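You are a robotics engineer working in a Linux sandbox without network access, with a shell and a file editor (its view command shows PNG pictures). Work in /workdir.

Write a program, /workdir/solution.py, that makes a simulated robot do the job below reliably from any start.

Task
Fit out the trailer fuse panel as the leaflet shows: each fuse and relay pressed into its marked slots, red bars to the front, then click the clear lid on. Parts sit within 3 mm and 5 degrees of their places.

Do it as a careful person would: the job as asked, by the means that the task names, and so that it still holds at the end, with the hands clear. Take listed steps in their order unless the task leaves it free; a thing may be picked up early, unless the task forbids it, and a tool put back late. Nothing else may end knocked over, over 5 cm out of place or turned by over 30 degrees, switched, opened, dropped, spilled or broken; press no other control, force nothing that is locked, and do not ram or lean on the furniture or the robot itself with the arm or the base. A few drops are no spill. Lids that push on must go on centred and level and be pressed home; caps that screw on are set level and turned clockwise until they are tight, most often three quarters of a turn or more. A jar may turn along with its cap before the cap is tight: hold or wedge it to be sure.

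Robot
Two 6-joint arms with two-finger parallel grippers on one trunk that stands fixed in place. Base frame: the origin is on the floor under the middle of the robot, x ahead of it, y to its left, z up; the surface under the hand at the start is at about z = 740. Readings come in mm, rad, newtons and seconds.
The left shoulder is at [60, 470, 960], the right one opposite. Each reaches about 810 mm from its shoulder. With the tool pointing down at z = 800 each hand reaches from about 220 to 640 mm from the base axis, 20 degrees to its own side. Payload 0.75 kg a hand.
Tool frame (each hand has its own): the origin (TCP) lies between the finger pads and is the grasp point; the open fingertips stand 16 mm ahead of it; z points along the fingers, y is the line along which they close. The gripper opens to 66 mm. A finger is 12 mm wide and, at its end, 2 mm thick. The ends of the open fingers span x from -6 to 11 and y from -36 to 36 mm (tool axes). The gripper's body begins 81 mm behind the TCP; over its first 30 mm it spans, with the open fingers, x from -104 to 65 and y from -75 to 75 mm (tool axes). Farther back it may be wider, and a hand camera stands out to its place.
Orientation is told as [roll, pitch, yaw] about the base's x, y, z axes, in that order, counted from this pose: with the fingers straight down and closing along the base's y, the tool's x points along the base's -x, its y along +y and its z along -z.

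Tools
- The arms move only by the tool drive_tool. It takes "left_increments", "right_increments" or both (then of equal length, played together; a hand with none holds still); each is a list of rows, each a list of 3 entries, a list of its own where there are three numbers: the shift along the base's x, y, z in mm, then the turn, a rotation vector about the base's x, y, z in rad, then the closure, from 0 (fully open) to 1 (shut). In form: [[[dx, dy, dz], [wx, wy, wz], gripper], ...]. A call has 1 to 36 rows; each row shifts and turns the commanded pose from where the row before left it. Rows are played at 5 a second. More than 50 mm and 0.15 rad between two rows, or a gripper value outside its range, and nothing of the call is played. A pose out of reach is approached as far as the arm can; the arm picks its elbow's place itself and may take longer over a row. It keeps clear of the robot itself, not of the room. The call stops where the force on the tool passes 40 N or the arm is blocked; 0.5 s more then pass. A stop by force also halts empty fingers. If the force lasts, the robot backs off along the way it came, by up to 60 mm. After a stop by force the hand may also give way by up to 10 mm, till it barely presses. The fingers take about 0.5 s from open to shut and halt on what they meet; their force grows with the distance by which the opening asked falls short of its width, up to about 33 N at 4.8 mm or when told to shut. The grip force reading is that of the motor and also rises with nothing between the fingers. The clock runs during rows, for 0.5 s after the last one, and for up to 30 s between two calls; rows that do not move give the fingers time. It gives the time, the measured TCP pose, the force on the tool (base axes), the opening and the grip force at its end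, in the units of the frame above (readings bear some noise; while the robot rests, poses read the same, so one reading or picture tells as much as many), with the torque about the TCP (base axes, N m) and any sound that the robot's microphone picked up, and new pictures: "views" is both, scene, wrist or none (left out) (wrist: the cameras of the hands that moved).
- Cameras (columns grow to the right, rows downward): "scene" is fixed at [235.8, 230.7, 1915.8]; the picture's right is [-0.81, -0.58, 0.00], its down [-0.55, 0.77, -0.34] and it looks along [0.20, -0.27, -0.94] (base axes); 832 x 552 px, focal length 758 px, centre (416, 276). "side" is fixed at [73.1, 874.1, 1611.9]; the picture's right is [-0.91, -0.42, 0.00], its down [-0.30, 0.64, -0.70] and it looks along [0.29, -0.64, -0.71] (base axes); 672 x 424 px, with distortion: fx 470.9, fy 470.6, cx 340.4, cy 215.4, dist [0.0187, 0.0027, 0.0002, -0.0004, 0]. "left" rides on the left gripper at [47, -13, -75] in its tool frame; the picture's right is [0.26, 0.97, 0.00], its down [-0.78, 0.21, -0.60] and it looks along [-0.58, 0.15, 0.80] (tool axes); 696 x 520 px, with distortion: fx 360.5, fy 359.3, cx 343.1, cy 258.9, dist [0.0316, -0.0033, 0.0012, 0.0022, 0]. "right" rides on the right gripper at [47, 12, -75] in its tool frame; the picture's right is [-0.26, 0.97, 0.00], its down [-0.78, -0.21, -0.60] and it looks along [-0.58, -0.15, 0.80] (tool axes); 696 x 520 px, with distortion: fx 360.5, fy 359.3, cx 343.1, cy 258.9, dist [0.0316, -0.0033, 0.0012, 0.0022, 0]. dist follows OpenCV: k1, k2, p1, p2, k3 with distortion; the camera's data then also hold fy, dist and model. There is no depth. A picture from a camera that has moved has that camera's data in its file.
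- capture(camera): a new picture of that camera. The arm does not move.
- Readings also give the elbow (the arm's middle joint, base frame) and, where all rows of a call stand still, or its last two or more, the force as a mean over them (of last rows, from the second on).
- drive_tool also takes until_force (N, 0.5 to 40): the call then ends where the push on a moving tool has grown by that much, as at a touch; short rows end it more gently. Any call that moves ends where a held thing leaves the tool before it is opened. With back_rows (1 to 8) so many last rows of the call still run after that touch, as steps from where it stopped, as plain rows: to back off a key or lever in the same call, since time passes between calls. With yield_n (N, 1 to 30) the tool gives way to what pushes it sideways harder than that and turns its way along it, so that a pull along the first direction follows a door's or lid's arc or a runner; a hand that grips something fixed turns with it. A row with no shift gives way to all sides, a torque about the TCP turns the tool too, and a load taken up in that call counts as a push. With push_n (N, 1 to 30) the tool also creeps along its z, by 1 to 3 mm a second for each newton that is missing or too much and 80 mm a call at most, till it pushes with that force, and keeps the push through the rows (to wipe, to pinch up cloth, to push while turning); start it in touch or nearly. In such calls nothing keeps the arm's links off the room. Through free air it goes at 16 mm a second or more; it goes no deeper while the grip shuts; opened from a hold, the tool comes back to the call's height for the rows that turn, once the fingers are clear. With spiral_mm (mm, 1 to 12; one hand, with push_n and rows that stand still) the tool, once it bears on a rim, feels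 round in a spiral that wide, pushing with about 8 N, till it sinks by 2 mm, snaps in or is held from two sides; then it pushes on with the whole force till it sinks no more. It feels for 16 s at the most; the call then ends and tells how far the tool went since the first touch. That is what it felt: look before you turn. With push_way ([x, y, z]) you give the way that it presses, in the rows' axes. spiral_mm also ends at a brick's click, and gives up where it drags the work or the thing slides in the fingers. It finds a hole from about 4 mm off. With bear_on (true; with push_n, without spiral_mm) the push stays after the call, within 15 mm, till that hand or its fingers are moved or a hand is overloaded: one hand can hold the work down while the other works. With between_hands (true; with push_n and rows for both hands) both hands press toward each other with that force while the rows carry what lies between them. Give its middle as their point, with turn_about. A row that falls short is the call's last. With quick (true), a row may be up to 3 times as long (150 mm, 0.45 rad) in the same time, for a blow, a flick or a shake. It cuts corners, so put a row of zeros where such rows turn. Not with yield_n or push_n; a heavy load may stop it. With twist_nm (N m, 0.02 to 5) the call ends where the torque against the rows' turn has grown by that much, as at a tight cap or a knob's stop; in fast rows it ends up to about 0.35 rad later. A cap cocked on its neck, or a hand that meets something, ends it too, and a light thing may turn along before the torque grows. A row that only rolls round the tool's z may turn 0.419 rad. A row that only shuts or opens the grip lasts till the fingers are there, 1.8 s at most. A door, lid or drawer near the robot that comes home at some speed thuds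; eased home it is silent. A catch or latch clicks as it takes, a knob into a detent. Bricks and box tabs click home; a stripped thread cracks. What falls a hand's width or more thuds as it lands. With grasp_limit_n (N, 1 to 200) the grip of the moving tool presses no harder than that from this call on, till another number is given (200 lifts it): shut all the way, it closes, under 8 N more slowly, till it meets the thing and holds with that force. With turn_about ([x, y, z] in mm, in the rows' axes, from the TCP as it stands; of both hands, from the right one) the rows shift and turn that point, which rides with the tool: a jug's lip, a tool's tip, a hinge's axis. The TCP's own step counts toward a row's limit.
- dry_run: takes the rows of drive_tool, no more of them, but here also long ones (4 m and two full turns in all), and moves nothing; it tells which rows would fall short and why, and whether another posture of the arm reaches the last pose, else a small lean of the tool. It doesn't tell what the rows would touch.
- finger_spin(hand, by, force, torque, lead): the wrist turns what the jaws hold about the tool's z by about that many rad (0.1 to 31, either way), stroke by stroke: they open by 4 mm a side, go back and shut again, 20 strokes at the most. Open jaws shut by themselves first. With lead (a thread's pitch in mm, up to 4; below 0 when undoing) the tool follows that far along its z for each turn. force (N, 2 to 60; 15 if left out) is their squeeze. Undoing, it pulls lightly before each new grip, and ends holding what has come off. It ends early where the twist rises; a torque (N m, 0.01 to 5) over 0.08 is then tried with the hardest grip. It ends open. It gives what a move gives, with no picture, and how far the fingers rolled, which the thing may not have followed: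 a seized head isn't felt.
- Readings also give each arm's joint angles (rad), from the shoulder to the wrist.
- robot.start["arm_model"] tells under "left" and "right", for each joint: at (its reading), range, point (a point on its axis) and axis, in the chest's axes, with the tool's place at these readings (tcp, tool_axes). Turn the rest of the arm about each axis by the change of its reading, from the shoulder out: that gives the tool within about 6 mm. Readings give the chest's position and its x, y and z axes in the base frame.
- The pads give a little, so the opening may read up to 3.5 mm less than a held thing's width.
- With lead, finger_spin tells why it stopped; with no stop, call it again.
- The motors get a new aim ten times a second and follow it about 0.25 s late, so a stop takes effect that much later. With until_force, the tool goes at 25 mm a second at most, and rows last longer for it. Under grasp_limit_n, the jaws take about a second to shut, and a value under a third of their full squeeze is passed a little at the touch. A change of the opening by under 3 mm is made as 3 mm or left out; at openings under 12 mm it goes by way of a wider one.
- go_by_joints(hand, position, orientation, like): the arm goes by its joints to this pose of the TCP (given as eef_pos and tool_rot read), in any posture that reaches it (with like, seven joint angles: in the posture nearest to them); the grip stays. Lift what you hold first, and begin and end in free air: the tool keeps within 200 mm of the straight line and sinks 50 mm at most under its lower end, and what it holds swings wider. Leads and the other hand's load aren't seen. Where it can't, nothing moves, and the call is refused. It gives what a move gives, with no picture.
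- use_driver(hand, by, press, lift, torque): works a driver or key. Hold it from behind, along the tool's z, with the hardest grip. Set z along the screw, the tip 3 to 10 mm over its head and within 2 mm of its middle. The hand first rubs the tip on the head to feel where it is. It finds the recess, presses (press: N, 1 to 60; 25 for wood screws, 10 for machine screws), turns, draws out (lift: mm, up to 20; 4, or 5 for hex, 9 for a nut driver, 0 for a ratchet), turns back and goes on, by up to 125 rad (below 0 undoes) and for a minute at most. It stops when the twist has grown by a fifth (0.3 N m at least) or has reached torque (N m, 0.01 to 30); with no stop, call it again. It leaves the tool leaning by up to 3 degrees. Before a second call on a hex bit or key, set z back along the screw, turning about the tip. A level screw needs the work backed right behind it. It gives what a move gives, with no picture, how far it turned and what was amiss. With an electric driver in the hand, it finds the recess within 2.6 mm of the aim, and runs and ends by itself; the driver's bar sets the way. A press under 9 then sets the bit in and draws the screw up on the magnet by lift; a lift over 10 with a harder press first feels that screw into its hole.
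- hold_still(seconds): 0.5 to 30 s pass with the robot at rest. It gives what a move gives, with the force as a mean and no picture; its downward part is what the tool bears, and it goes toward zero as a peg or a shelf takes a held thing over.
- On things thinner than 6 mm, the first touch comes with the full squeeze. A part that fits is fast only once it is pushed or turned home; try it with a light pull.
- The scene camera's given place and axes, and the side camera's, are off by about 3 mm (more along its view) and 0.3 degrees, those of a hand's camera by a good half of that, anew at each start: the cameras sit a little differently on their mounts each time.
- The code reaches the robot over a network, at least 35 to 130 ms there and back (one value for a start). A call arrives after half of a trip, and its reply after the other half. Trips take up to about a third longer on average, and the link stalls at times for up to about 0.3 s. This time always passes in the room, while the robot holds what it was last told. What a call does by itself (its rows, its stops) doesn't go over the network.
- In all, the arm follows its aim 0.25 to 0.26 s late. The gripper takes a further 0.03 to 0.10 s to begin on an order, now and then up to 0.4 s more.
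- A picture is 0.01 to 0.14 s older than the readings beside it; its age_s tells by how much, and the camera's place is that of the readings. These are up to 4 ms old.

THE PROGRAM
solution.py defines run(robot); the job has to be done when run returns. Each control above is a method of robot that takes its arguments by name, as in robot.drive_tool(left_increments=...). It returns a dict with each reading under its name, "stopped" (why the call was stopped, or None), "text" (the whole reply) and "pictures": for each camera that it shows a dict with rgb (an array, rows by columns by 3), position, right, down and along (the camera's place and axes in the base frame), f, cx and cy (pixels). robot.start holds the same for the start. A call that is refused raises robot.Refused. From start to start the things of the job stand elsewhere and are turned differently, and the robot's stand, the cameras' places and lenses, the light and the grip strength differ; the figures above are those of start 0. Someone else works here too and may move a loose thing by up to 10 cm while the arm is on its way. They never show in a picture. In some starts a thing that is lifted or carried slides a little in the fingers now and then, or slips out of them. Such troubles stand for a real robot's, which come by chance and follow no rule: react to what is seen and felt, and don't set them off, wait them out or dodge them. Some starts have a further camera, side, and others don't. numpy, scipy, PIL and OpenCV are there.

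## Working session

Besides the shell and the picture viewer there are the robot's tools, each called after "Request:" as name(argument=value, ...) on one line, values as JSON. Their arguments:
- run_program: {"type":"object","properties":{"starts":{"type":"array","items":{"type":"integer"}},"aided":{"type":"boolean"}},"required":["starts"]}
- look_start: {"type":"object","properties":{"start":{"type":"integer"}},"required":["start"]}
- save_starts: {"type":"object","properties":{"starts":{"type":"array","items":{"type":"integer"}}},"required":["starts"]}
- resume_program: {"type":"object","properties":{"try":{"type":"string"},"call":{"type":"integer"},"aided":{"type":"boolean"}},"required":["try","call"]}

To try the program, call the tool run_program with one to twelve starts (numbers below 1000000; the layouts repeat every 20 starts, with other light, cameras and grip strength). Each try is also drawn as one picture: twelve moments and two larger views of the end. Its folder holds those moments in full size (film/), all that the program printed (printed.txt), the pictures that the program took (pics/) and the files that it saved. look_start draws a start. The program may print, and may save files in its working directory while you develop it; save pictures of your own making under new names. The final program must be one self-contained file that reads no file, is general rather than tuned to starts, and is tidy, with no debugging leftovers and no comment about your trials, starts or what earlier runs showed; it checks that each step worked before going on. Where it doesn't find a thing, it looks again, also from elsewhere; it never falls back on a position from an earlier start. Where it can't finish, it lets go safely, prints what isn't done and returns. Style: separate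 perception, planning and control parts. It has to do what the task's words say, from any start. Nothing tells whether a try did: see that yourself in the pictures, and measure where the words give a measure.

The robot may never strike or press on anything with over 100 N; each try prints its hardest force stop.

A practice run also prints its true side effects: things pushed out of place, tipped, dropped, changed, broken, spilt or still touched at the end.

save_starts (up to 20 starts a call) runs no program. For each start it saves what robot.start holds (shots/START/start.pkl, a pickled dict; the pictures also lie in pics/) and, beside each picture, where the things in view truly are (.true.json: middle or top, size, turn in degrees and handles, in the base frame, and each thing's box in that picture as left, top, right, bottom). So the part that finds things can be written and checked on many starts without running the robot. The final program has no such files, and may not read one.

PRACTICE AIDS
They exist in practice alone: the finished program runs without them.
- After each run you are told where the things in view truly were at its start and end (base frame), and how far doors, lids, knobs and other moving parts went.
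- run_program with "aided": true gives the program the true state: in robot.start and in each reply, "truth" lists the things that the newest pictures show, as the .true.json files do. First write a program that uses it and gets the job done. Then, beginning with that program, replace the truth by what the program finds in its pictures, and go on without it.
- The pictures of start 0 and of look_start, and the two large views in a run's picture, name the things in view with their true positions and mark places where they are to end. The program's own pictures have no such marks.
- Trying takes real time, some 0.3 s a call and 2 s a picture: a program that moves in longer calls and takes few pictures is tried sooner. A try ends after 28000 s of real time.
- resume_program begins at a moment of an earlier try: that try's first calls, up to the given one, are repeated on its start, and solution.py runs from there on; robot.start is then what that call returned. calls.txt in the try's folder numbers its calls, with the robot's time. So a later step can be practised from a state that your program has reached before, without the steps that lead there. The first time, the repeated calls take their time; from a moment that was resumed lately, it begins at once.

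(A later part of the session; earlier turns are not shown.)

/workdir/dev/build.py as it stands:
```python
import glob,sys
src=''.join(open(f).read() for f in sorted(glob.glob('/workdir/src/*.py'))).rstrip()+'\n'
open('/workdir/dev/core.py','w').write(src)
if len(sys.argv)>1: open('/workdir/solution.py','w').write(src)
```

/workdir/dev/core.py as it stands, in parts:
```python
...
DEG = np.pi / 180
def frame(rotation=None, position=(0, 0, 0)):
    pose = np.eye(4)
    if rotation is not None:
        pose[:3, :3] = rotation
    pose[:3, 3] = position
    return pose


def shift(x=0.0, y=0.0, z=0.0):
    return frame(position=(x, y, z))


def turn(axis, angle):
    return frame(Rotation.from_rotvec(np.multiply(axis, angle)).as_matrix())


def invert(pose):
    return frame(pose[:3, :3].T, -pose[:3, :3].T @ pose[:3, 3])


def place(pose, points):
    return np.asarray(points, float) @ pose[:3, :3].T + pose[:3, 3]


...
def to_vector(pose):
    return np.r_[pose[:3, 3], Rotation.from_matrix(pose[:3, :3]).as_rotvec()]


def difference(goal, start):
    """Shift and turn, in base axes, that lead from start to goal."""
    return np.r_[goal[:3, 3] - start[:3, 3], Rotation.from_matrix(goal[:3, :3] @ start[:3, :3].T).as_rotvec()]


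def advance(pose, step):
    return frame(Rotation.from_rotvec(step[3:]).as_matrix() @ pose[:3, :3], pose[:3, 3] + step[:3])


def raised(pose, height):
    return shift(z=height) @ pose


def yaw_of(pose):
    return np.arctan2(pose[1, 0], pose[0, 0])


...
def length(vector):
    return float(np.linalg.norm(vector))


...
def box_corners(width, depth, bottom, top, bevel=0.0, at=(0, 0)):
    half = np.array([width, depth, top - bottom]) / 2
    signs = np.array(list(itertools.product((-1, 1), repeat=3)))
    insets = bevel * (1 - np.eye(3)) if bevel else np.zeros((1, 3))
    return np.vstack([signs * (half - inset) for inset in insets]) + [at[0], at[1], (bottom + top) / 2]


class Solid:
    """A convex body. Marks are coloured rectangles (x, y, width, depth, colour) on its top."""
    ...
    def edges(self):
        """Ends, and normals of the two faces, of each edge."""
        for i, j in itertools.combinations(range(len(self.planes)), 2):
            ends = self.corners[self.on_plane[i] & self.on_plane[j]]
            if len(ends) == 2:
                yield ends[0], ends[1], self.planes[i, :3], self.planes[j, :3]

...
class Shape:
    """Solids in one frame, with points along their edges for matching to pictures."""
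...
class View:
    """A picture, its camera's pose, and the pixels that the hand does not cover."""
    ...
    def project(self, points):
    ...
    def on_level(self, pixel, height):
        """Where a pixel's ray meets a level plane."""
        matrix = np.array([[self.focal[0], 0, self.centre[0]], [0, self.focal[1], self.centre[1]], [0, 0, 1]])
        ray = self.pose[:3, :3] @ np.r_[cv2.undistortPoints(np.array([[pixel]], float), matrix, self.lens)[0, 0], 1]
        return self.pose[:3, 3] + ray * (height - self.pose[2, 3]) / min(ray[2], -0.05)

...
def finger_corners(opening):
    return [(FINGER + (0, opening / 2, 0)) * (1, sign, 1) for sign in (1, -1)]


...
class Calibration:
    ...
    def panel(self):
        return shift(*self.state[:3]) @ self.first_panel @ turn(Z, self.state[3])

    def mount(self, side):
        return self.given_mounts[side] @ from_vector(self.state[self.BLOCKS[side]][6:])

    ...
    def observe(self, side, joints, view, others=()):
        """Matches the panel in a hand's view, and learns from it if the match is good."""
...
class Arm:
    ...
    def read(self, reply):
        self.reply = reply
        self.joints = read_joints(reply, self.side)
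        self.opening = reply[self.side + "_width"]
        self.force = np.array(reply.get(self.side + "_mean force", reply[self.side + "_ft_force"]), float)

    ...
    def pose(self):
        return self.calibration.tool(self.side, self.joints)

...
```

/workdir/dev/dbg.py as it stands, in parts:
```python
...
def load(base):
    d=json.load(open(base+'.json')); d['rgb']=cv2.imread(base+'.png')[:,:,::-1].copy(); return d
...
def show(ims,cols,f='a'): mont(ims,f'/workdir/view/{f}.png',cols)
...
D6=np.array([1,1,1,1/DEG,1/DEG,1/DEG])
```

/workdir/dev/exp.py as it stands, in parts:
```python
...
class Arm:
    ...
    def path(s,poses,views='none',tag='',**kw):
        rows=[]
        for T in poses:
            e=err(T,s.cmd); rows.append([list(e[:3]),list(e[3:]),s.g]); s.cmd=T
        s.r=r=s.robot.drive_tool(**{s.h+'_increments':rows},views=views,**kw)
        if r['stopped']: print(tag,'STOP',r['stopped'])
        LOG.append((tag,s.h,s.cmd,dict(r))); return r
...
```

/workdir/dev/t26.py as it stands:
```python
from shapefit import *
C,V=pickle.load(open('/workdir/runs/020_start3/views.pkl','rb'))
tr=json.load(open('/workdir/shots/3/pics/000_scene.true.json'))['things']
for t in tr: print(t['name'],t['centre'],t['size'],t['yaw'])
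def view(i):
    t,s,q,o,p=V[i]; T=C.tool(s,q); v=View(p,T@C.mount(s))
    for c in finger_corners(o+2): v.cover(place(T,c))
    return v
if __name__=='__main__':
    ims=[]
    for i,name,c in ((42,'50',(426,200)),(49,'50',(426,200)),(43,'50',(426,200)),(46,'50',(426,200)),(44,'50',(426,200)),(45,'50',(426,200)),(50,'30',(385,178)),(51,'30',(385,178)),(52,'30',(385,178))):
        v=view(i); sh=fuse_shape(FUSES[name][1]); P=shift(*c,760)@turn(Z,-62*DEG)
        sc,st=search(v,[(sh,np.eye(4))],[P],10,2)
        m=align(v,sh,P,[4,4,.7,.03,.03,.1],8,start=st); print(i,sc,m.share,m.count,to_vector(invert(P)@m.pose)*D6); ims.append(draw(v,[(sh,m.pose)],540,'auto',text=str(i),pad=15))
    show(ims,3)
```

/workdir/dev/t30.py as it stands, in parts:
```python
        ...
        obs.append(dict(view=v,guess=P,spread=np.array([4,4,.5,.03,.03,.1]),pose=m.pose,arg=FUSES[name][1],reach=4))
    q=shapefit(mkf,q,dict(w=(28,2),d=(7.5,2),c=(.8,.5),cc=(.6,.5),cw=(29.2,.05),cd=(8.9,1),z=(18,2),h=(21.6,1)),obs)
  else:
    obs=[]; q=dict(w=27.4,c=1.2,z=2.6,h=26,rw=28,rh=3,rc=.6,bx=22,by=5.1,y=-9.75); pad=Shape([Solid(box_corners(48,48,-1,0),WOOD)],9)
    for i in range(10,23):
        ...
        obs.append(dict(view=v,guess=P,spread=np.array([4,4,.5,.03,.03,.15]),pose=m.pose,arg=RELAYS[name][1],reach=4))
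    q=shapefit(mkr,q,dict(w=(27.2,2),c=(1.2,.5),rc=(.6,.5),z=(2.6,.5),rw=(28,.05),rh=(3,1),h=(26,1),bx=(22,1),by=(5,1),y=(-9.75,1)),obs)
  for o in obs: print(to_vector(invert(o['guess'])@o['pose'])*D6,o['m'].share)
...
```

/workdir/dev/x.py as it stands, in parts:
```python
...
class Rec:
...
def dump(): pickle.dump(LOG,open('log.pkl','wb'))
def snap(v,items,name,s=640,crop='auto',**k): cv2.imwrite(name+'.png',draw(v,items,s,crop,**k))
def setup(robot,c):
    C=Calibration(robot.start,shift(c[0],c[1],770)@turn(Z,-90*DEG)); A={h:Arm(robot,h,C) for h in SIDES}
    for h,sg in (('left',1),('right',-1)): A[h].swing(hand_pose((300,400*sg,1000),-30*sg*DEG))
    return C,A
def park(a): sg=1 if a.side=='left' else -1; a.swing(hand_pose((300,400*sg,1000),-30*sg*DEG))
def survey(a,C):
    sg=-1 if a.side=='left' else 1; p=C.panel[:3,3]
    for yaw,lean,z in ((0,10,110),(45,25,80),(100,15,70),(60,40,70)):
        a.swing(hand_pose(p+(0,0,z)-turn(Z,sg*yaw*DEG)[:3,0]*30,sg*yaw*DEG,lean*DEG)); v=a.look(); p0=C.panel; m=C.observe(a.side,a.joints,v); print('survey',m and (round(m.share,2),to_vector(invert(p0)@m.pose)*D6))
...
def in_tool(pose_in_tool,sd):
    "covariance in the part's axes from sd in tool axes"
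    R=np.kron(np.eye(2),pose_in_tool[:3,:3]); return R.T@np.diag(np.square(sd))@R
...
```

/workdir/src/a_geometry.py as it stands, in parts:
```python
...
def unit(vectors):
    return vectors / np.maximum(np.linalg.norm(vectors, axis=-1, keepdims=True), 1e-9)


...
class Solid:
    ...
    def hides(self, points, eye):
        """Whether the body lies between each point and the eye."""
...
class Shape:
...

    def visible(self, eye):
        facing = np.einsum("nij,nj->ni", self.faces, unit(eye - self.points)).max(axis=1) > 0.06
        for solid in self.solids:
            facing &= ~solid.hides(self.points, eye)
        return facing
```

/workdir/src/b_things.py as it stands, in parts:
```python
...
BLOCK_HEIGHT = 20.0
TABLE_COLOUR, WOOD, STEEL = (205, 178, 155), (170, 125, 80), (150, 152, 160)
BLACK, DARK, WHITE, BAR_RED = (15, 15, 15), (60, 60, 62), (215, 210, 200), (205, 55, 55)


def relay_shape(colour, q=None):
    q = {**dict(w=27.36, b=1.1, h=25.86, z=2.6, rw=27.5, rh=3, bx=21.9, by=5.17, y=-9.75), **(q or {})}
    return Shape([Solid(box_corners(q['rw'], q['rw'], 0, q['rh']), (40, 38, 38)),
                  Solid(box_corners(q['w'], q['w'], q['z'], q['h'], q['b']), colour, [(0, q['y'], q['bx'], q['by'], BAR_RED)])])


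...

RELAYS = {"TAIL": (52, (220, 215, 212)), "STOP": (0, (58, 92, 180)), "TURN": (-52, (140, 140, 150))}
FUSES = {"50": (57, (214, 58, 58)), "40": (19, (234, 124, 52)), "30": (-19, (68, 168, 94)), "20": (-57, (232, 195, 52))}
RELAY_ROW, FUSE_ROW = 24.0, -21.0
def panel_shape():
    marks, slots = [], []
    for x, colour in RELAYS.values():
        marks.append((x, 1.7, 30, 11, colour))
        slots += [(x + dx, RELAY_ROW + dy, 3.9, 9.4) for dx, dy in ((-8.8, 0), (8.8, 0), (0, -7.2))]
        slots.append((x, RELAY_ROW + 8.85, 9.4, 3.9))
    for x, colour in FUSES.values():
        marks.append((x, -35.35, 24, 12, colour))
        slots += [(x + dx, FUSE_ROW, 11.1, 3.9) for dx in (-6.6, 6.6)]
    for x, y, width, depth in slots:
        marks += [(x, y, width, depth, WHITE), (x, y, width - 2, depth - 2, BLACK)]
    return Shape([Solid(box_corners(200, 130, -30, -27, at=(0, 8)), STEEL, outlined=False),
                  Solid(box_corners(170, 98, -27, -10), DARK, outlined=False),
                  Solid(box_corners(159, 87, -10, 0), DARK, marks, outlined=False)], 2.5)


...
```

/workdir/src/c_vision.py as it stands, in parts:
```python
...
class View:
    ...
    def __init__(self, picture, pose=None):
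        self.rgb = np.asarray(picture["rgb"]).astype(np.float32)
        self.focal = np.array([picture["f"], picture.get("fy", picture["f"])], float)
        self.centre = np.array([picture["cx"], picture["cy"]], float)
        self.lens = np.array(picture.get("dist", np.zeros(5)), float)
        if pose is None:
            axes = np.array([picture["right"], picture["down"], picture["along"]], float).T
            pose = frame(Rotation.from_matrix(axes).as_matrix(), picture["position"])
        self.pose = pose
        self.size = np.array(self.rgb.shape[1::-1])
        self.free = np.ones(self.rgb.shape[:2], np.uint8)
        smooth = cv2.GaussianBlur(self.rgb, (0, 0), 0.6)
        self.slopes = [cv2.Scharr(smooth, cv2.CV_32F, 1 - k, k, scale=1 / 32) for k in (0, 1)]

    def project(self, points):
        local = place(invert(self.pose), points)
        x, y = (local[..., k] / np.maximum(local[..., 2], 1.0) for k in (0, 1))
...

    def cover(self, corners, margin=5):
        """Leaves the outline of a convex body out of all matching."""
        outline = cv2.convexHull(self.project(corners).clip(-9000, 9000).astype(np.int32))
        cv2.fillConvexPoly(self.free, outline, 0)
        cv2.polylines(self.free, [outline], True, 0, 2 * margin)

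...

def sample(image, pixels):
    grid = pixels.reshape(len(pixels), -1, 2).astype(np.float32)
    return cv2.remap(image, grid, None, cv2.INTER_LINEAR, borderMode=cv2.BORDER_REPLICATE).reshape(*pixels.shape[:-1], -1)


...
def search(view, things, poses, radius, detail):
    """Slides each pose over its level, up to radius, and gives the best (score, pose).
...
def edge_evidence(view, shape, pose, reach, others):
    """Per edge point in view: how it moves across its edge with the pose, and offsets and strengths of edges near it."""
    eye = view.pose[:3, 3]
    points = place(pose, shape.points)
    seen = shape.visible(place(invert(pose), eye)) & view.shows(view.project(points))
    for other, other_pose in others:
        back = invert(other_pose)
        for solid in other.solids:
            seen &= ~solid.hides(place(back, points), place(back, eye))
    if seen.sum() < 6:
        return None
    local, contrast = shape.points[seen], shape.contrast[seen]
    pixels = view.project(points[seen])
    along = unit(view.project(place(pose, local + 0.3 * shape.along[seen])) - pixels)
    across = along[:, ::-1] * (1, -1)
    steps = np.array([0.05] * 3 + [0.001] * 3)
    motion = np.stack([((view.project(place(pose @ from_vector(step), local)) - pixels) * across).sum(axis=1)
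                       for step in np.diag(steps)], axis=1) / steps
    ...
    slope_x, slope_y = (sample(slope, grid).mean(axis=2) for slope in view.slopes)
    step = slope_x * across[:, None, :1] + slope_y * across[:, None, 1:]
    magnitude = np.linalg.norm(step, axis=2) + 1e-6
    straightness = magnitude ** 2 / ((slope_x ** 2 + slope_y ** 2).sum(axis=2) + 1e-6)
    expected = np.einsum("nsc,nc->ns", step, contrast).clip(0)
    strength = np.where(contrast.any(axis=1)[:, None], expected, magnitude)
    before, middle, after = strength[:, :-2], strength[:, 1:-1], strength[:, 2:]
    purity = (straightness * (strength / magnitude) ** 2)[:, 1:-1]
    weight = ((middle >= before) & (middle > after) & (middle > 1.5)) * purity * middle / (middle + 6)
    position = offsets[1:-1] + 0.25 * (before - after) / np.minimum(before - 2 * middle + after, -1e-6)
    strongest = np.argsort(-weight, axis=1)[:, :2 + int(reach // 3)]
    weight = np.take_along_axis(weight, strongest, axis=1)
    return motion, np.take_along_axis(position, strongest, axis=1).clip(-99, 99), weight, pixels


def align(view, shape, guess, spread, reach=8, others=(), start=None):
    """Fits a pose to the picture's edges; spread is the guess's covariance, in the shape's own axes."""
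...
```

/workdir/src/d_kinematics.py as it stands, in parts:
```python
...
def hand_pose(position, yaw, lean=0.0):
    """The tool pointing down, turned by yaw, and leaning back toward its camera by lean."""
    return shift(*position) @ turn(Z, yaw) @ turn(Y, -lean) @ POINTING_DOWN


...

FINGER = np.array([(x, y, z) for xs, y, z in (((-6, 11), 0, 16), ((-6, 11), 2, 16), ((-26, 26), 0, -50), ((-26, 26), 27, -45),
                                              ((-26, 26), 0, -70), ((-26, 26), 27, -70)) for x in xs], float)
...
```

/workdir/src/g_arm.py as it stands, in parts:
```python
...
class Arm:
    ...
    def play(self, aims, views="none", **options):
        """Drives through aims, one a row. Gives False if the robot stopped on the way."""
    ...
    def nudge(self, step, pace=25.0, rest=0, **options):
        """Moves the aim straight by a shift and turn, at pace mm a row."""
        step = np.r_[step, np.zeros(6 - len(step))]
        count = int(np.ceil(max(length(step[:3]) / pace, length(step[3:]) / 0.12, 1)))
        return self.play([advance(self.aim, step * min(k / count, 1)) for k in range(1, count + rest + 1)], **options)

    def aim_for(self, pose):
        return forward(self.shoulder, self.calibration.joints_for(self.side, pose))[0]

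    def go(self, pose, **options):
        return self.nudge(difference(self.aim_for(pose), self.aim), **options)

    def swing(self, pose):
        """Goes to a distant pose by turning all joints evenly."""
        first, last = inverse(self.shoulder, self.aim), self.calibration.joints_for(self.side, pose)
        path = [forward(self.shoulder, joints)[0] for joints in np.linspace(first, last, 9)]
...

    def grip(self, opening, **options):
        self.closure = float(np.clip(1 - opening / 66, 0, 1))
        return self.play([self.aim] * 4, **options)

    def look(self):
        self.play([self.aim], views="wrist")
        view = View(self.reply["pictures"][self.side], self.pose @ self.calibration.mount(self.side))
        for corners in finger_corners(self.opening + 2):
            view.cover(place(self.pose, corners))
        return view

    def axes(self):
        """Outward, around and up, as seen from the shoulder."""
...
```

View /workdir/view/a.png

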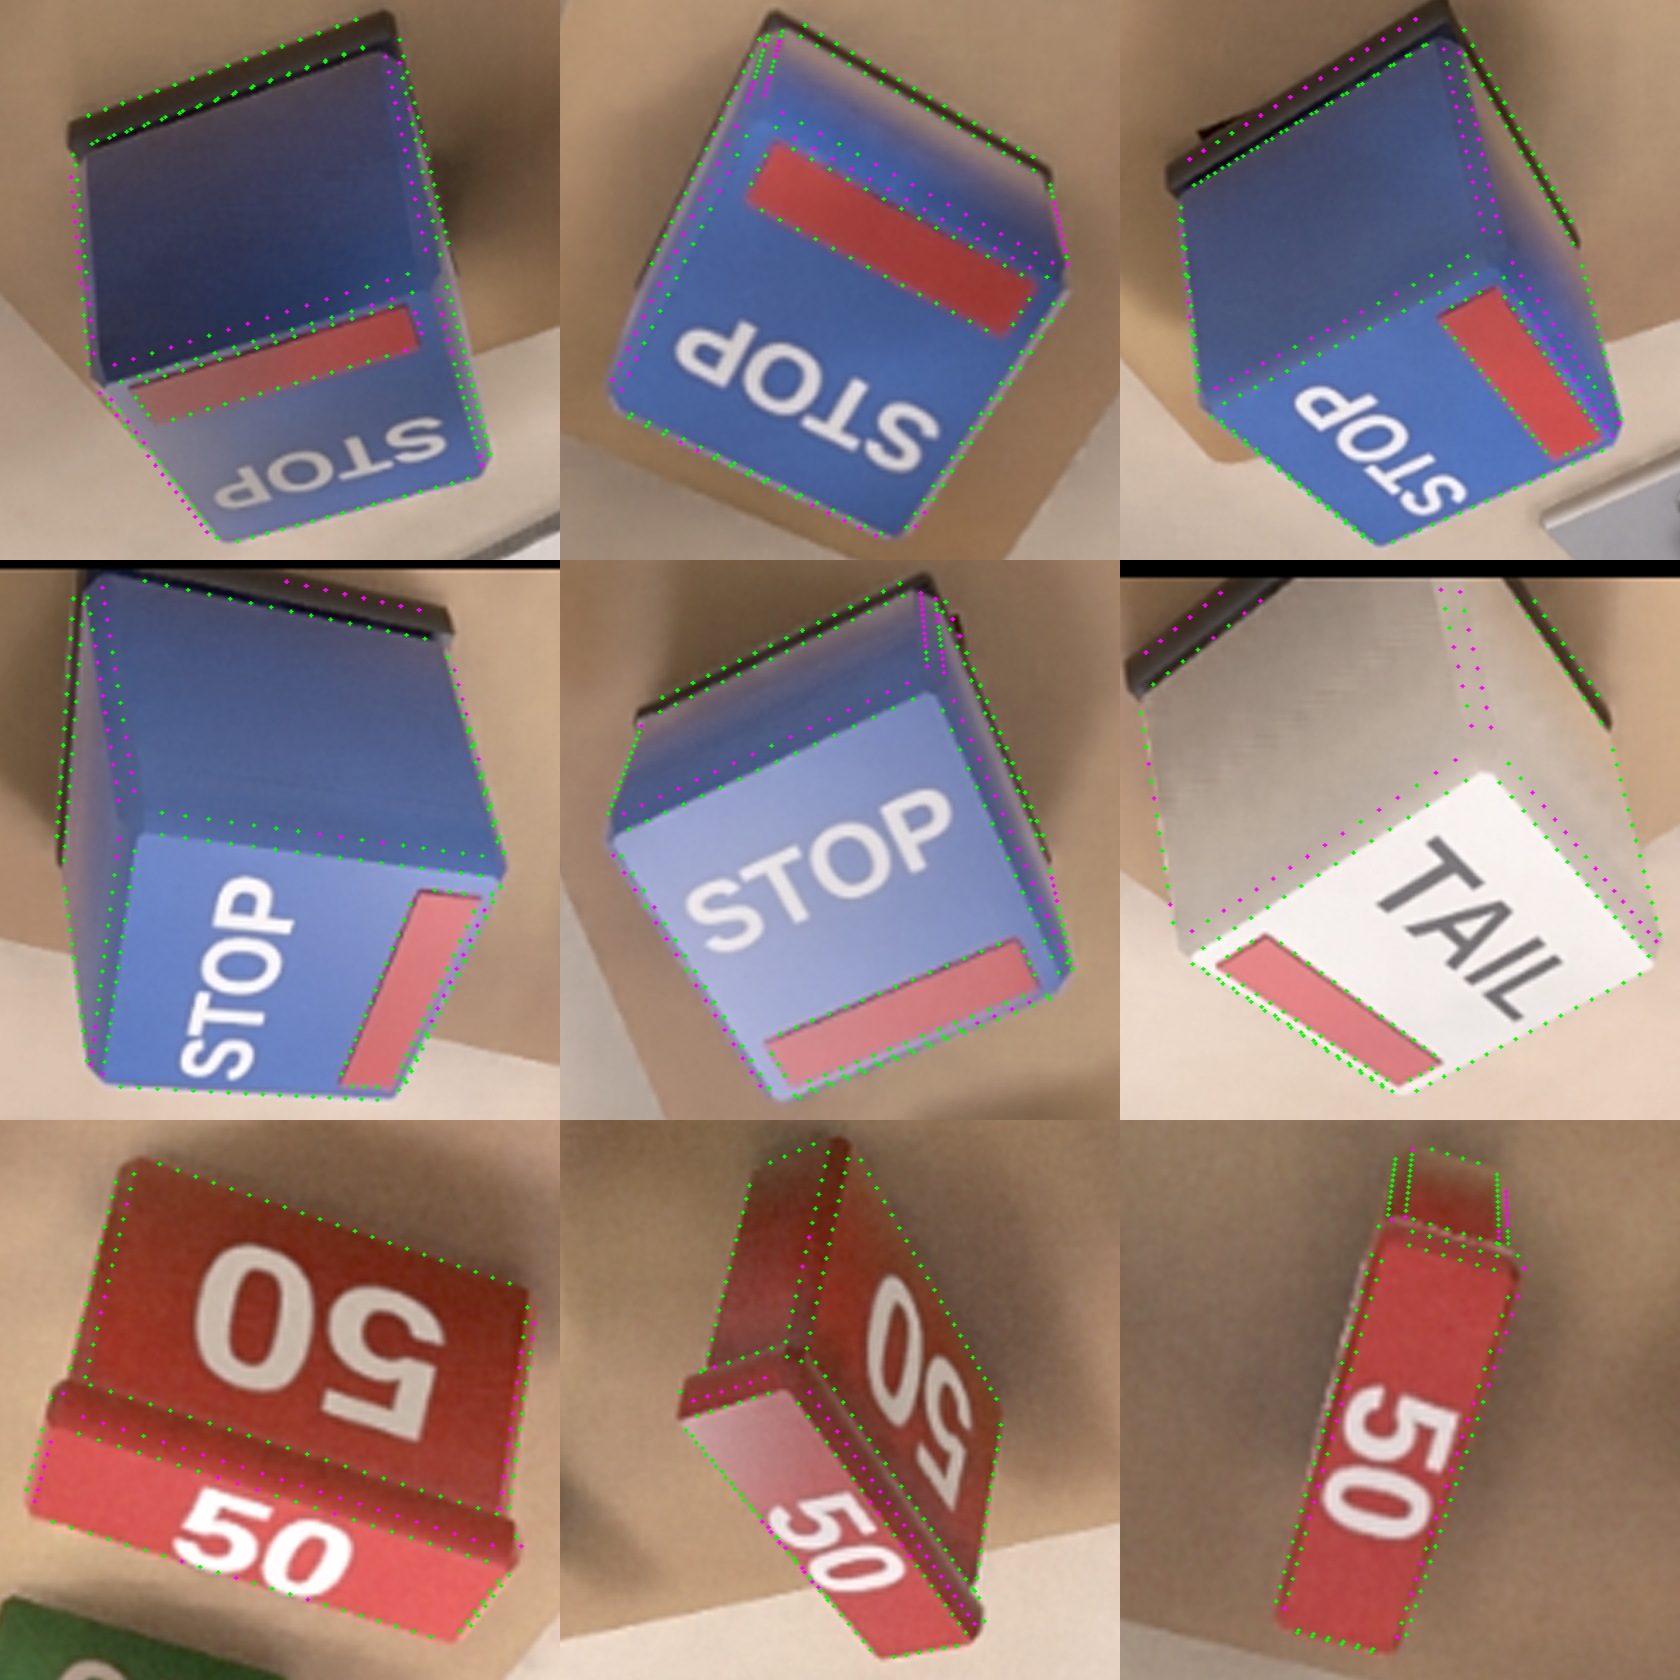

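```bash
cd /workdir; python3 - <<'E'
import re
s=open('src/a_geometry.py').read()
s=s.replace('''    def visible(self, eye):
        facing = np.einsum("nij,nj->ni", self.faces, unit(eye - self.points)).max(axis=1) > 0.06
        for solid in self.solids:
            facing &= ~solid.hides(self.points, eye)
        return facing
''','''    def visible(self, eye):
        """The points that show clearly: those on an outline or on the rim of a top face."""
        facing = np.einsum("nij,nj->ni", self.faces, unit(eye - self.points)) > 0
        clear = (facing[:, 0] != facing[:, 1]) | (facing & (self.faces[..., 2] > 0.99)).any(axis=1)
        for solid in self.solids:
            clear &= ~solid.hides(self.points, eye)
        return clear
''')
open('src/a_geometry.py','w').write(s)
s=open('src/c_vision.py').read()
s=s.replace("weight = ((middle >= before) & (middle > after) & (middle > 1.5)) * purity * middle / (middle + 6)","weight = ((middle >= before) & (middle > after)) * purity * middle ** 2 / (middle ** 2 + view.grain ** 2)")
s=s.replace("for k in (0, 1)]\n\n    def project","for k in (0, 1)]\n        self.grain = 2 + 4 * np.median(np.abs(self.slopes[0][::4, ::4]))\n\n    def project")
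open('src/c_vision.py','w').write(s)
E
python3 dev/build.py; cd dev; sed -i 's/rc=.6,bx/rc=.5,bx/; s/rc=(.6,.5)/rc=(.5,.15)/; s/cd=(8.9,1)/cd=(8.9,.2)/' t30.py; (python3 t30.py f | tail -17 > /tmp/f.txt) & python3 t30.py r | tail -17; wait; cat /tmp/f.txt; python3 -c "
import cv2,numpy as np
cv2.imwrite('/workdir/view/a.png',np.vstack([cv2.imread('/workdir/view/r.png'),cv2.imread('/workdir/view/f.png')[:560]]))"
```

```text
{'w': 27.32, 'c': 0.95, 'z': 2.81, 'h': 25.96, 'rw': 27.94, 'rh': 2.73, 'rc': 0.48, 'bx': 22.0, 'by': 5.03, 'y': -9.63} 0.8596400624829729
{'w': 27.29, 'c': 0.81, 'z': 2.94, 'h': 25.86, 'rw': 27.93, 'rh': 2.71, 'rc': 0.48, 'bx': 22.11, 'by': 5.05, 'y': -9.54} 0.8867859609481764
{'w': 27.26, 'c': 0.78, 'z': 2.96, 'h': 25.85, 'rw': 27.93, 'rh': 2.71, 'rc': 0.48, 'bx': 22.12, 'by': 5.05, 'y': -9.51} 0.9044631886115031
{'w': 27.26, 'c': 0.78, 'z': 2.96, 'h': 25.85, 'rw': 27.93, 'rh': 2.71, 'rc': 0.48, 'bx': 22.12, 'by': 5.05, 'y': -9.51} 0.9096583607793256
[ 1.57 -1.21 -0.54 -0.17  0.61  0.66] 0.8744769874476988
[ 2.75 -0.38  0.29 -0.37  0.3  -3.3 ] 0.8973214285714286
[ 3.71 -1.87 -0.24 -0.2  -0.59 -1.14] 0.8619246861924686
[ 3.3  -1.93 -0.48 -0.39 -0.19 -0.73] 0.8451882845188284
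[ 0.22 -1.99 -0.47 -0.1  -0.05 11.65] 0.8833333333333333
[ 0.28 -2.18 -0.35  0.4   0.13 11.61] 0.9321266968325792
[ 0.22 -2.23 -0.13  0.04  0.02 11.8 ] 0.8786610878661087
[ 0.61 -2.39 -0.25  0.15 -0.47 11.74] 0.899581589958159
[ 1.29  1.65 -0.08  0.28 -0.11  0.8 ] 0.9375
[ 1.64  1.65 -0.13 -0.26 -0.04  0.57] 1.0
[ 0.89  1.6   0.18 -0.36  0.47  0.38] 0.9371980676328503
[ 2.65  1.38  0.37 -0.28  0.22  4.06] 0.8977777777777778
[ 2.77  1.43  0.19 -0.21 -0.25  4.07] 0.98046875
{'w': 27.76, 'd': 7.39, 'c': 0.48, 'cw': 29.18, 'cd': 8.87, 'z': 17.92, 'h': 21.56, 'cc': 0.39} 0.7860237445100856
{'w': 27.74, 'd': 7.27, 'c': 0.41, 'cw': 29.18, 'cd': 8.89, 'z': 17.95, 'h': 21.56, 'cc': 0.39} 0.8483523517764187
{'w': 27.74, 'd': 7.24, 'c': 0.39, 'cw': 29.18, 'cd': 8.9, 'z': 17.95, 'h': 21.56, 'cc': 0.39} 0.8466218928698488
{'w': 27.74, 'd': 7.22, 'c': 0.37, 'cw': 29.18, 'cd': 8.9, 'z': 17.95, 'h': 21.56, 'cc': 0.39} 0.8451847202137329
[ 0.61 -0.43  0.04  1.04  1.25 -0.73] 0.8
[ 1.09 -1.45 -0.07  0.89 -0.36  0.71] 0.9090909090909091
[ 1.93 -1.21  0.2   0.82  0.06  0.06] 0.9030303030303031
[ 0.85 -1.34 -0.1   0.92 -0.46 -0.65] 0.8383233532934131
[ 0.66 -1.2  -0.13 -0.04 -0.47 -0.19] 0.832258064516129
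[ 3.49 -4.67 -0.25  0.69 -0.02 -0.37] 0.7951807228915663
[ 3.45 -4.34 -0.05  1.71 -0.32 -0.45] 0.7914110429447853
[ 3.36 -4.37  0.01 -0.48  0.13  0.09] 0.9236111111111112
[ 2.39 -5.   -0.07 -0.01  0.23 -0.39] 0.7515151515151515
[ 2.28 -4.35 -0.07 -0.35  0.13 -0.01] 0.8992805755395683
[ 0.34 -5.13 -0.09 -0.51  0.36 -3.2 ] 0.8461538461538461
[ 0.69 -4.86  0.13  1.1  -0.54 -3.17] 0.8012048192771084
[ 0.91 -5.53  0.03  0.9   0.08 -3.34] 0.8963414634146342
```

```bash
cd /workdir; grep -n "closed\|inhand\|approach" runs/013_start3/printed.txt | head -5; cat > dev/t31.py <<'E'
from t26 import *
ims=[]
for i,(t,s,q,o,p) in enumerate(V):
    if t=='finger' and s=='right' and o>5:
        v=View(p,C.mount(s)); im=((p['rgb'][:,:,::-1]/255.)**.5*255).astype(np.uint8); im=cv2.resize(im,None,fx=1.25,fy=1.25,interpolation=cv2.INTER_CUBIC)
        for c in finger_corners(o):
            for a,b,_,_ in Solid(c).edges():
                P=v.project(np.linspace(a,b,12))*1.25+.12
                cv2.polylines(im,[np.round(P*16).astype(np.int32)],False,(0,255,0),1,cv2.LINE_AA,4)
        cv2.putText(im,f'{i} {o}',(5,20),0,.7,(255,0,255),2); ims.append(im)
show(ims,2)
E
cd dev; python3 t31.py >/dev/null
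```

```text
7:approach 11 [-2.42 -2.24 -1.41 -0.33  0.37 -0.77] 7.4 -3.0 -22.4 | 4.0 -3.3 -10.5 | 0.8 -2.6 -5.1 | 0.3 -1.6 -1.6 | -0.0 -1.4 -1.5 | -1.5 -0.9 -1.7 | -1.7 -0.8 -1.7 | -2.0 -1.0 -1.6 | -2.5 -0.9 -1.5 | -2.9 -0.6 -1.5 | -3.2 -0.5 -1.4 | -3.3 -0.5 -1.4
9:closed 27.0 [ 2.31 -5.97 -2.35 -1.41 -0.86 -0.1 ] [-3.39 -1.61  7.79]
10:inhand 0.2 30 [-0.99  0.46  0.44 -0.18  0.2   0.11]
11:inhand 0.6054421768707483 89 [-0.02  2.41 -0.22  0.18  0.02 -0.  ]
12:inhand 0.564625850340136 83 [-0.03  0.09 -0.06  0.04  0.01  0.01]
```

View /workdir/view/a.png

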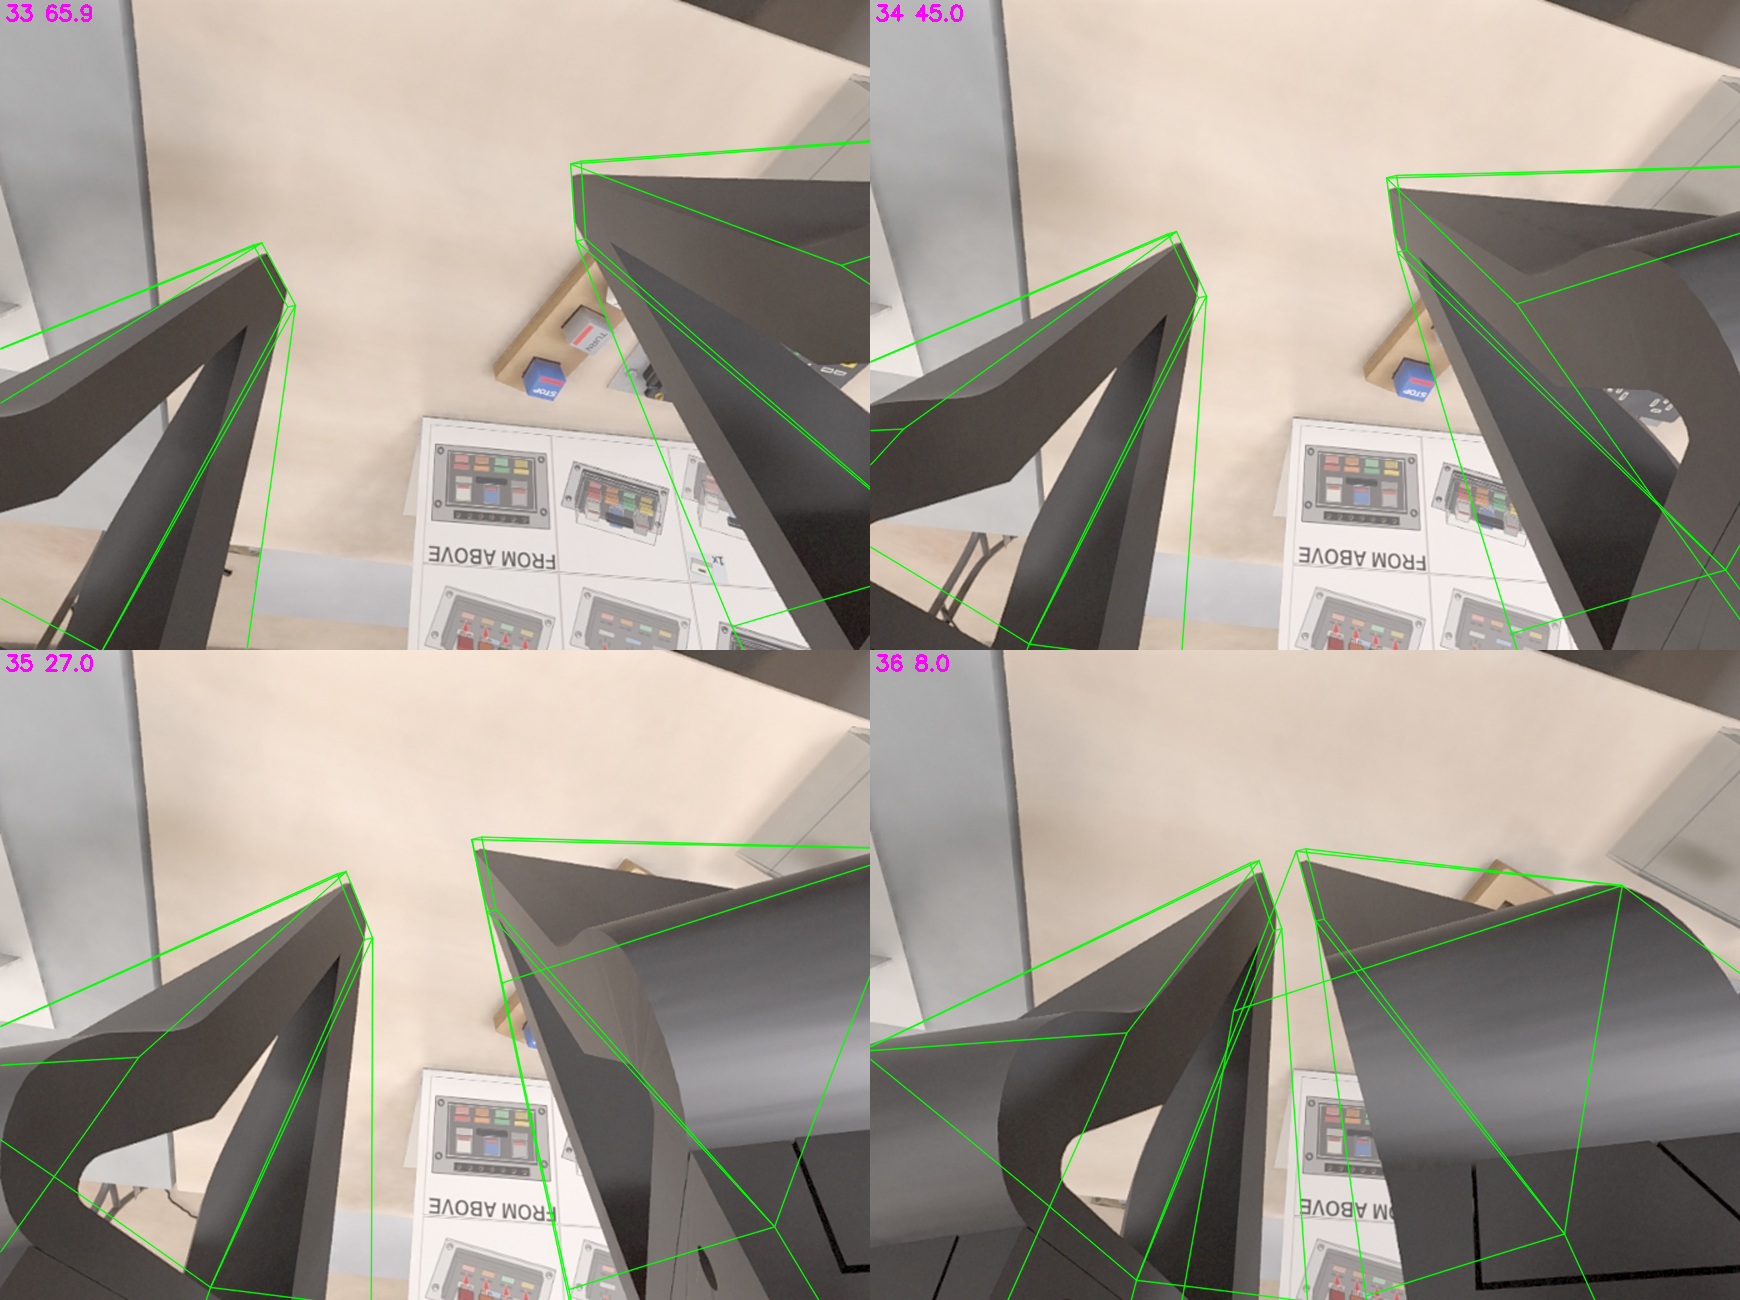

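```bash
cd /workdir; cat > dev/t32.py <<'E'
from t26 import *
def back(i,px,sg,extra=0):
    t,s,q,o,p=V[i]; v=View(p,C.mount(s)); e=v.pose[:3,3]; P=v.on_level((np.array(px)-.12)/1.25,e[2]+100) if False else None
    K=np.array([[v.focal[0],0,v.centre[0]],[0,v.focal[1],v.centre[1]],[0,0,1]]); r=v.pose[:3,:3]@np.r_[cv2.undistortPoints(np.array([[(np.array(px)-.12)/1.25]]),K,v.lens)[0,0],1]
    return e+r*(sg*(o/2+extra)-e[1])/r[1]
print(C.mount('right')[:3,3])
for n,px in (('tip near',(266,253)),('tip far',(287,293)),('far edge',(245,483)),('far edge',(207,648)),('near edge',(170,316)),('near edge',(20,412))): print(n,back(33,px,-1))
for n,px in (('tip near',(349,883-650)),('tip far',(366,922-650)),('far edge',(329,648)),('near edge',(190,1025-650))): print(n,back(35,px,-1))
for n,px in (('tip near',(573,176)),('tip far',(575,225)),('far',(808,648))): print(n,back(33,px,1))
print('outer', back(33,(0,368),-1,15),back(33,(868,181),1,15))
E
cd dev; python3 t32.py | tail -15
```

```text
[ 44.64  13.59 -73.23]
tip near [  8.58 -32.95  15.57]
tip far [ -2.05 -32.95  15.31]
far edge [-11.69 -32.95 -28.58]
far edge [-16.28 -32.95 -50.14]
near edge [ 16.88 -32.95 -19.33]
near edge [ 22.61 -32.95 -42.87]
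tip near [  8.64 -13.5   15.1 ]
tip far [ -1.78 -13.5   16.03]
far edge [-12.29 -13.5  -53.15]
near edge [ 23.67 -13.5  -44.22]
tip near [ 9.09 32.95 14.25]
tip far [-2.04 32.95 15.55]
far [ -7.95  32.95 -57.86]
outer [ 20.98 -47.95 -30.6 ] [ 20.45  47.95 -31.98]
```

```bash
cd /workdir; python3 - <<'E'
s=open('src/b_things.py').read()
a=s.index('def relay_shape'); b=s.index('RELAYS = ')
s=s[:a]+'''def blade(x, y, across, width, reach):
    """A flat blade with a tapered end; across tells whether its width runs along x."""
    outline = [(side * half, z) for side in (-1, 1) for half, z in ((width / 2, 0), (width / 2, 1.5 - reach), (width / 2 - 1.2, -reach))]
    return Solid([(x + (w if across else t), y + (t if across else w), z) for w, z in outline for t in (-0.4, 0.4)], BRASS)


def relay_shape(colour):
    blades = [blade(x, y, across, 6.3, 11) for x, y, across in RELAY_BLADES]
    return Shape(blades + [Solid(box_corners(28, 28, 0, 2.8, 0.5), (40, 38, 38)),
                           Solid(box_corners(27.3, 27.3, 3, 25.9, 0.8), colour, [(0, -9.5, 22.1, 5.05, BAR_RED)])], 1.5)


def fuse_shape(colour):
    blades = [blade(x, 0, True, 8, 12.7) for x in FUSE_BLADES]
    return Shape(blades + [Solid(box_corners(27.75, 7.25, 0, 20, 0.4), colour), Solid(box_corners(29.2, 8.9, 18, 21.6, 0.4), colour)], 1.2)


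RELAY_BLADES = ((-8.8, 0, False), (8.8, 0, False), (0, -7.2, False), (0, 8.85, True))
FUSE_BLADES = (-6.6, 6.6)
'''+s[b:]
s=s.replace("(150, 152, 160)\n","(150, 152, 160), (190, 155, 80)\n").replace("WOOD, STEEL =","WOOD, STEEL, BRASS =")
s=s.replace('''        slots += [(x + dx, RELAY_ROW + dy, 3.9, 9.4) for dx, dy in ((-8.8, 0), (8.8, 0), (0, -7.2))]
        slots.append((x, RELAY_ROW + 8.85, 9.4, 3.9))
''','''        slots += [(x + dx, RELAY_ROW + dy, *((9.4, 3.9) if across else (3.9, 9.4))) for dx, dy, across in RELAY_BLADES]
''').replace("for dx in (-6.6, 6.6)]","for dx in FUSE_BLADES]")
open('src/b_things.py','w').write(s)

s=open('src/c_vision.py').read()
a=s.index('    def cover(self'); b=s.index('def sample(image')
s=s[:a]+'''    def cover(self, solid, pose):
        """Takes note of a body that rides with the camera and hides what is behind it."""
        self.riders.append((solid, invert(self.pose) @ pose))
        outline = cv2.convexHull(self.project(place(pose, solid.corners)).clip(-9000, 9000).astype(np.int32))
        cv2.fillConvexPoly(self.free, outline, 0)

    def shows(self, points, others=()):
        """Whether points are in the picture and hidden neither by the hand nor by the other (shape, pose) pairs."""
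        pixels = self.project(points)
        shown = ((pixels > 3) & (pixels < self.size - 4)).all(axis=-1) & (place(invert(self.pose), points)[:, 2] > 20)
        bodies = [(solid, self.pose @ offset) for solid, offset in self.riders]
        for solid, pose in bodies + [(solid, pose) for shape, pose in others for solid in shape.solids]:
            back = invert(pose)
            shown[shown] = ~solid.hides(place(back, points[shown]), place(back, self.pose[:3, 3]))
        return shown


'''+s[b:]
s=s.replace("        smooth = cv2.Gauss","        self.riders = []\n        smooth = cv2.Gauss")
a=s.index("    seen = shape.visible(place(invert(pose), eye))"); b=s.index("    if seen.sum() < 6")
s=s[:a]+'''    seen = shape.visible(place(invert(pose), view.pose[:3, 3]))
    seen[seen] = view.shows(points[seen], others)
'''+s[b:]
s=s.replace("    eye = view.pose[:3, 3]\n    points = place(pose, shape.points)","    points = place(pose, shape.points)")
open('src/c_vision.py','w').write(s)

s=open('src/d_kinematics.py').read()
a=s.index('FINGER = ')
s=s[:a]+'''FINGER = Solid([(x, y, z) for xs, y, z in (((-2.7, 9.3), 0, 16), ((-2.7, 9.3), 2.5, 16), ((-21, 29), 0, -62), ((-18, 26), 27, -45),
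                                           ((-21, 29), 27, -62)) for x in xs])


def finger_poses(opening):
    """Where the two fingers are in the tool's frame; one is the other's mirror image."""
    return [frame(np.diag([1, sign, 1]), (0, sign * opening / 2, 0)) for sign in (1, -1)]


'''
open('src/d_kinematics.py','w').write(s)
s=open('src/g_arm.py').read()
s=s.replace('''        for corners in finger_corners(self.opening + 2):
            view.cover(place(self.pose, corners))
''','''        for finger in finger_poses(self.opening + 1):
            view.cover(FINGER, self.pose @ finger)
''')
s=s.replace('''    def grip(self''','''    def stroke(self, aim, height=40.0, **options):
        """Rises and comes down on an aim, always alike, so that the joints' friction leaves the tool off it always alike."""
        sway = np.r_[10 * self.axes()[1], 0, 0, 0]
        top = raised(aim, height)
        climb = max(top[2, 3] - self.aim[2, 3], 0)
        ups = [raised(self.aim, climb * share) for share in np.linspace(0, 1, int(climb // 25) + 2)[1:]]
        over = difference(advance(top, sway), ups[-1])
        count = int(max(length(over[:3]) / 25, length(over[3:]) / 0.1)) + 1
        across = [advance(ups[-1], over * k / count) for k in range(1, count + 1)]
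        return self.play(ups + across + [top] + [raised(aim, height * share) for share in (0.6, 0.3, 0.1, 0, 0)], **options)

    def grip(self''')
open('src/g_arm.py','w').write(s)
E
python3 dev/build.py
python3 - <<'E'
import pickle
st=pickle.load(open('/workdir/shots/3/start.pkl','rb'))
for h in ('left','right'): print([j['range'] for j in st['arm_model'][h]['joints']] if 'joints' in st['arm_model'][h] else st['arm_model'][h])
E
cat > solution.py <<'E'
import sys
sys.path.insert(0,'/workdir/dev')
from x import *
def run(robot):
    try: main(Rec(robot))
    finally: dump()
PAD=Shape([Solid(box_corners(48,44,-1,0),WOOD)],9)
def grasp(yaw,lean,z): return hand_pose((0,0,z),yaw*DEG,lean*DEG)@shift(-3,0,-8)
def pick(a,C,sh,P,G,opening,tag):
    a.closure=1-opening/66; a.swing(raised(P@G,90)); aim=a.aim_for(raised(P@G,40)); a.stroke(aim); print('first',difference(raised(P@G,40),a.pose)*D6)
    aim=advance(aim,difference(raised(P@G,40),a.pose)); a.stroke(aim); e=difference(raised(P@G,40),a.pose); print('second',e*D6); aim=advance(aim,e*.6)
    v=a.look(); P0=P; P=P.copy(); P[2,3]=C.panel[2,3]-10
    sc,st=search(v,[(PAD,np.eye(4)),(sh,np.eye(4))],[P],10,1.5)
    m=align(v,sh,P,[4,4,.5,.006,.006,.05],6,start=st); print('part',sc,m.share,m.count,to_vector(invert(P)@m.pose)*D6); snap(v,[(sh,m.pose)],tag+'part')
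    P=shift(*m.pose[:3,3])@turn(Z,yaw_of(m.pose)); aim=advance(aim,difference(P@G,raised(P0@G,40)))
    for i in range(4):
        a.stroke(aim); e=difference(P@G,a.pose); print('grasp',e*D6,a.force)
        if length(e[:3])<1.8: break
        aim=advance(aim,e*[.8,.8,.8,0,0,0])
    v=a.look(); m=align(v,sh,P,[1,1,.5,.006,.006,.02],6); print('part',m.share,m.count,to_vector(invert(P)@m.pose)*D6); snap(v,[(sh,m.pose)],tag+'part0'); P=m.pose
    a.grip(0); H=invert(a.pose)@P; print('closed',a.opening,to_vector(G@H)*D6,a.force,a.reply[a.side+'_gripper_force'])
    a.nudge([0,0,60],10); H[1,3]=0
    return inhand(a,sh,H,[1,.5,1,.02,.02,.02],tag+'h1')[1]
def inhand(a,sh,H,sd,name):
    v=a.look(); m=align(v,sh,a.pose@H,in_tool(H,sd),8); H2=invert(a.pose)@m.pose; print('inhand',round(m.share,2),m.count,to_vector(invert(H)@H2)*D6,'y',round(H2[1,3],2)); snap(v,[(sh,m.pose)],name)
    return v,H2
def insert(a,C,sh,H,seat,blade,tag,n=25):
    slot=lambda:C.panel@seat
    tip=shift(z=-blade)
    def look(name):
        nonlocal H
        v,H=inhand(a,sh,H,[.5,.2,.5,.004,.01,.004],name); p0=C.panel; m=C.observe(a.side,a.joints,v,[(sh,a.pose@H)]); print('panel',m and (round(m.share,2),m.count,to_vector(invert(p0)@m.pose)*D6))
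    a.swing(raised(slot()@invert(H),70)); aim=a.aim_for(raised(slot()@invert(H),blade+14))
    for i in range(2):
        a.stroke(aim); look(f'{tag}hover{i}'); e=difference(raised(slot(),14-6*i),a.pose@H@tip); print('hover',e*D6); aim=advance(aim@H@tip,e*(1 if i==0 else .7))@invert(H@tip)
    aim=raised(aim,-8-3.5); base=a.force.copy()
    for i in range(n):
        a.stroke(aim); e=difference(slot(),a.pose@H@tip); r=to_vector(invert(slot())@a.pose@H@tip)*D6; print('peck',i,r,a.force-base)
        if r[2]<-1.5: break
        if i%4==3: look(f'{tag}peck{i}')
        aim=advance(aim,np.r_[.5*e[:2],-r[2]-2.5 if r[2]>.6 else 0,0,0,0])
    look(tag+'in')
    for i in range(14):
        e=difference(slot(),a.pose@H); a.nudge([0,0,-3],rest=2); r=to_vector(invert(slot())@a.pose@H)*D6; print('push',r,a.force-base,difference(a.aim,a.pose)[:3])
        if a.force[2]-base[2]>30 or a.reply['stopped']: break
    look(tag+'home'); print(to_vector(invert(slot())@a.pose@H)*D6); print(a.reply['text'])
    return H
def main(robot):
    C,A=setup(robot,(450,-30)); a=A['right']; survey(a,C)
    sh=relay_shape(RELAYS['STOP'][1]); P=shift(503,-225,760)@turn(Z,-103*DEG)
    H=pick(a,C,sh,P,grasp(90,20,15),46,'r')
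    H=insert(a,C,sh,H,shift(0,RELAY_ROW,0),11,'r')
    a.go(a.pose); a.grip(44); a.nudge([0,0,70],10); park(a)
E
```

```text
{'at': [0.91089, 0.31835, 0.0, 1.30097, 0.00017, 1.54584, 0.90583], 'range': [[-3.05433, 3.05433], [-1.81514, 1.22173], [0.0, 0.0], [0.03491, 3.10669], [-3.05433, 3.05433], [-1.8326, 2.19911], [-3.05433, 3.05433]], 'point': [[60.0, 470.0, -48.0], [60.0, 470.0, 0.0], [60.0, 470.0, 0.0], [152.2, 351.1, 266.3], [274.7, 193.3, 256.6], [335.9, 114.4, 251.8], [334.4, 116.3, 147.1]], 'axis': [[0.0, 0.0, -1.0], [0.7901, 0.613, 0.0], [0.0, 0.0, 0.0], [0.7901, 0.613, 0.0], [-0.6123, 0.7892, 0.0484], [0.7901, 0.613, -0.0002], [0.0145, -0.0184, 0.9997]], 'slides': [False, False, False, False, False, False, False], 'tcp': [333.1, 118.1, 52.1], 'tool_axes': [[-0.9999, 0.0042, 0.0138], [0.0044, 0.9998, 0.0184], [-0.0137, 0.0184, -0.9997]]}
{'at': [1.04702, 0.19164, 0.0, 1.27758, 0.00087, 1.69384, 1.04179], 'range': [[-3.05433, 3.05433], [-1.81514, 1.22173], [0.0, 0.0], [0.03491, 3.10669], [-3.05433, 3.05433], [-1.8326, 2.19911], [-3.05433, 3.05433]], 'point': [[60.0, -470.0, -48.1], [60.0, -470.0, 0.0], [60.0, -470.0, 0.0], [117.8, -369.9, 283.2], [217.3, -197.6, 303.5], [267.1, -111.5, 313.6], [265.9, -113.4, 208.9]], 'axis': [[0.0, 0.0, 1.0], [-0.866, 0.5001, 0.0], [0.0, 0.0, 0.0], [-0.866, 0.5001, 0.0], [0.4975, 0.8615, 0.1014], [-0.866, 0.5, 0.0009], [-0.0115, -0.0182, -0.9998]], 'slides': [False, False, False, False, False, False, False], 'tcp': [264.8, -115.1, 113.9], 'tool_axes': [[-0.9999, -0.0045, 0.0108], [-0.0047, 0.9998, -0.0182], [-0.0107, -0.0182, -0.9998]]}
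```

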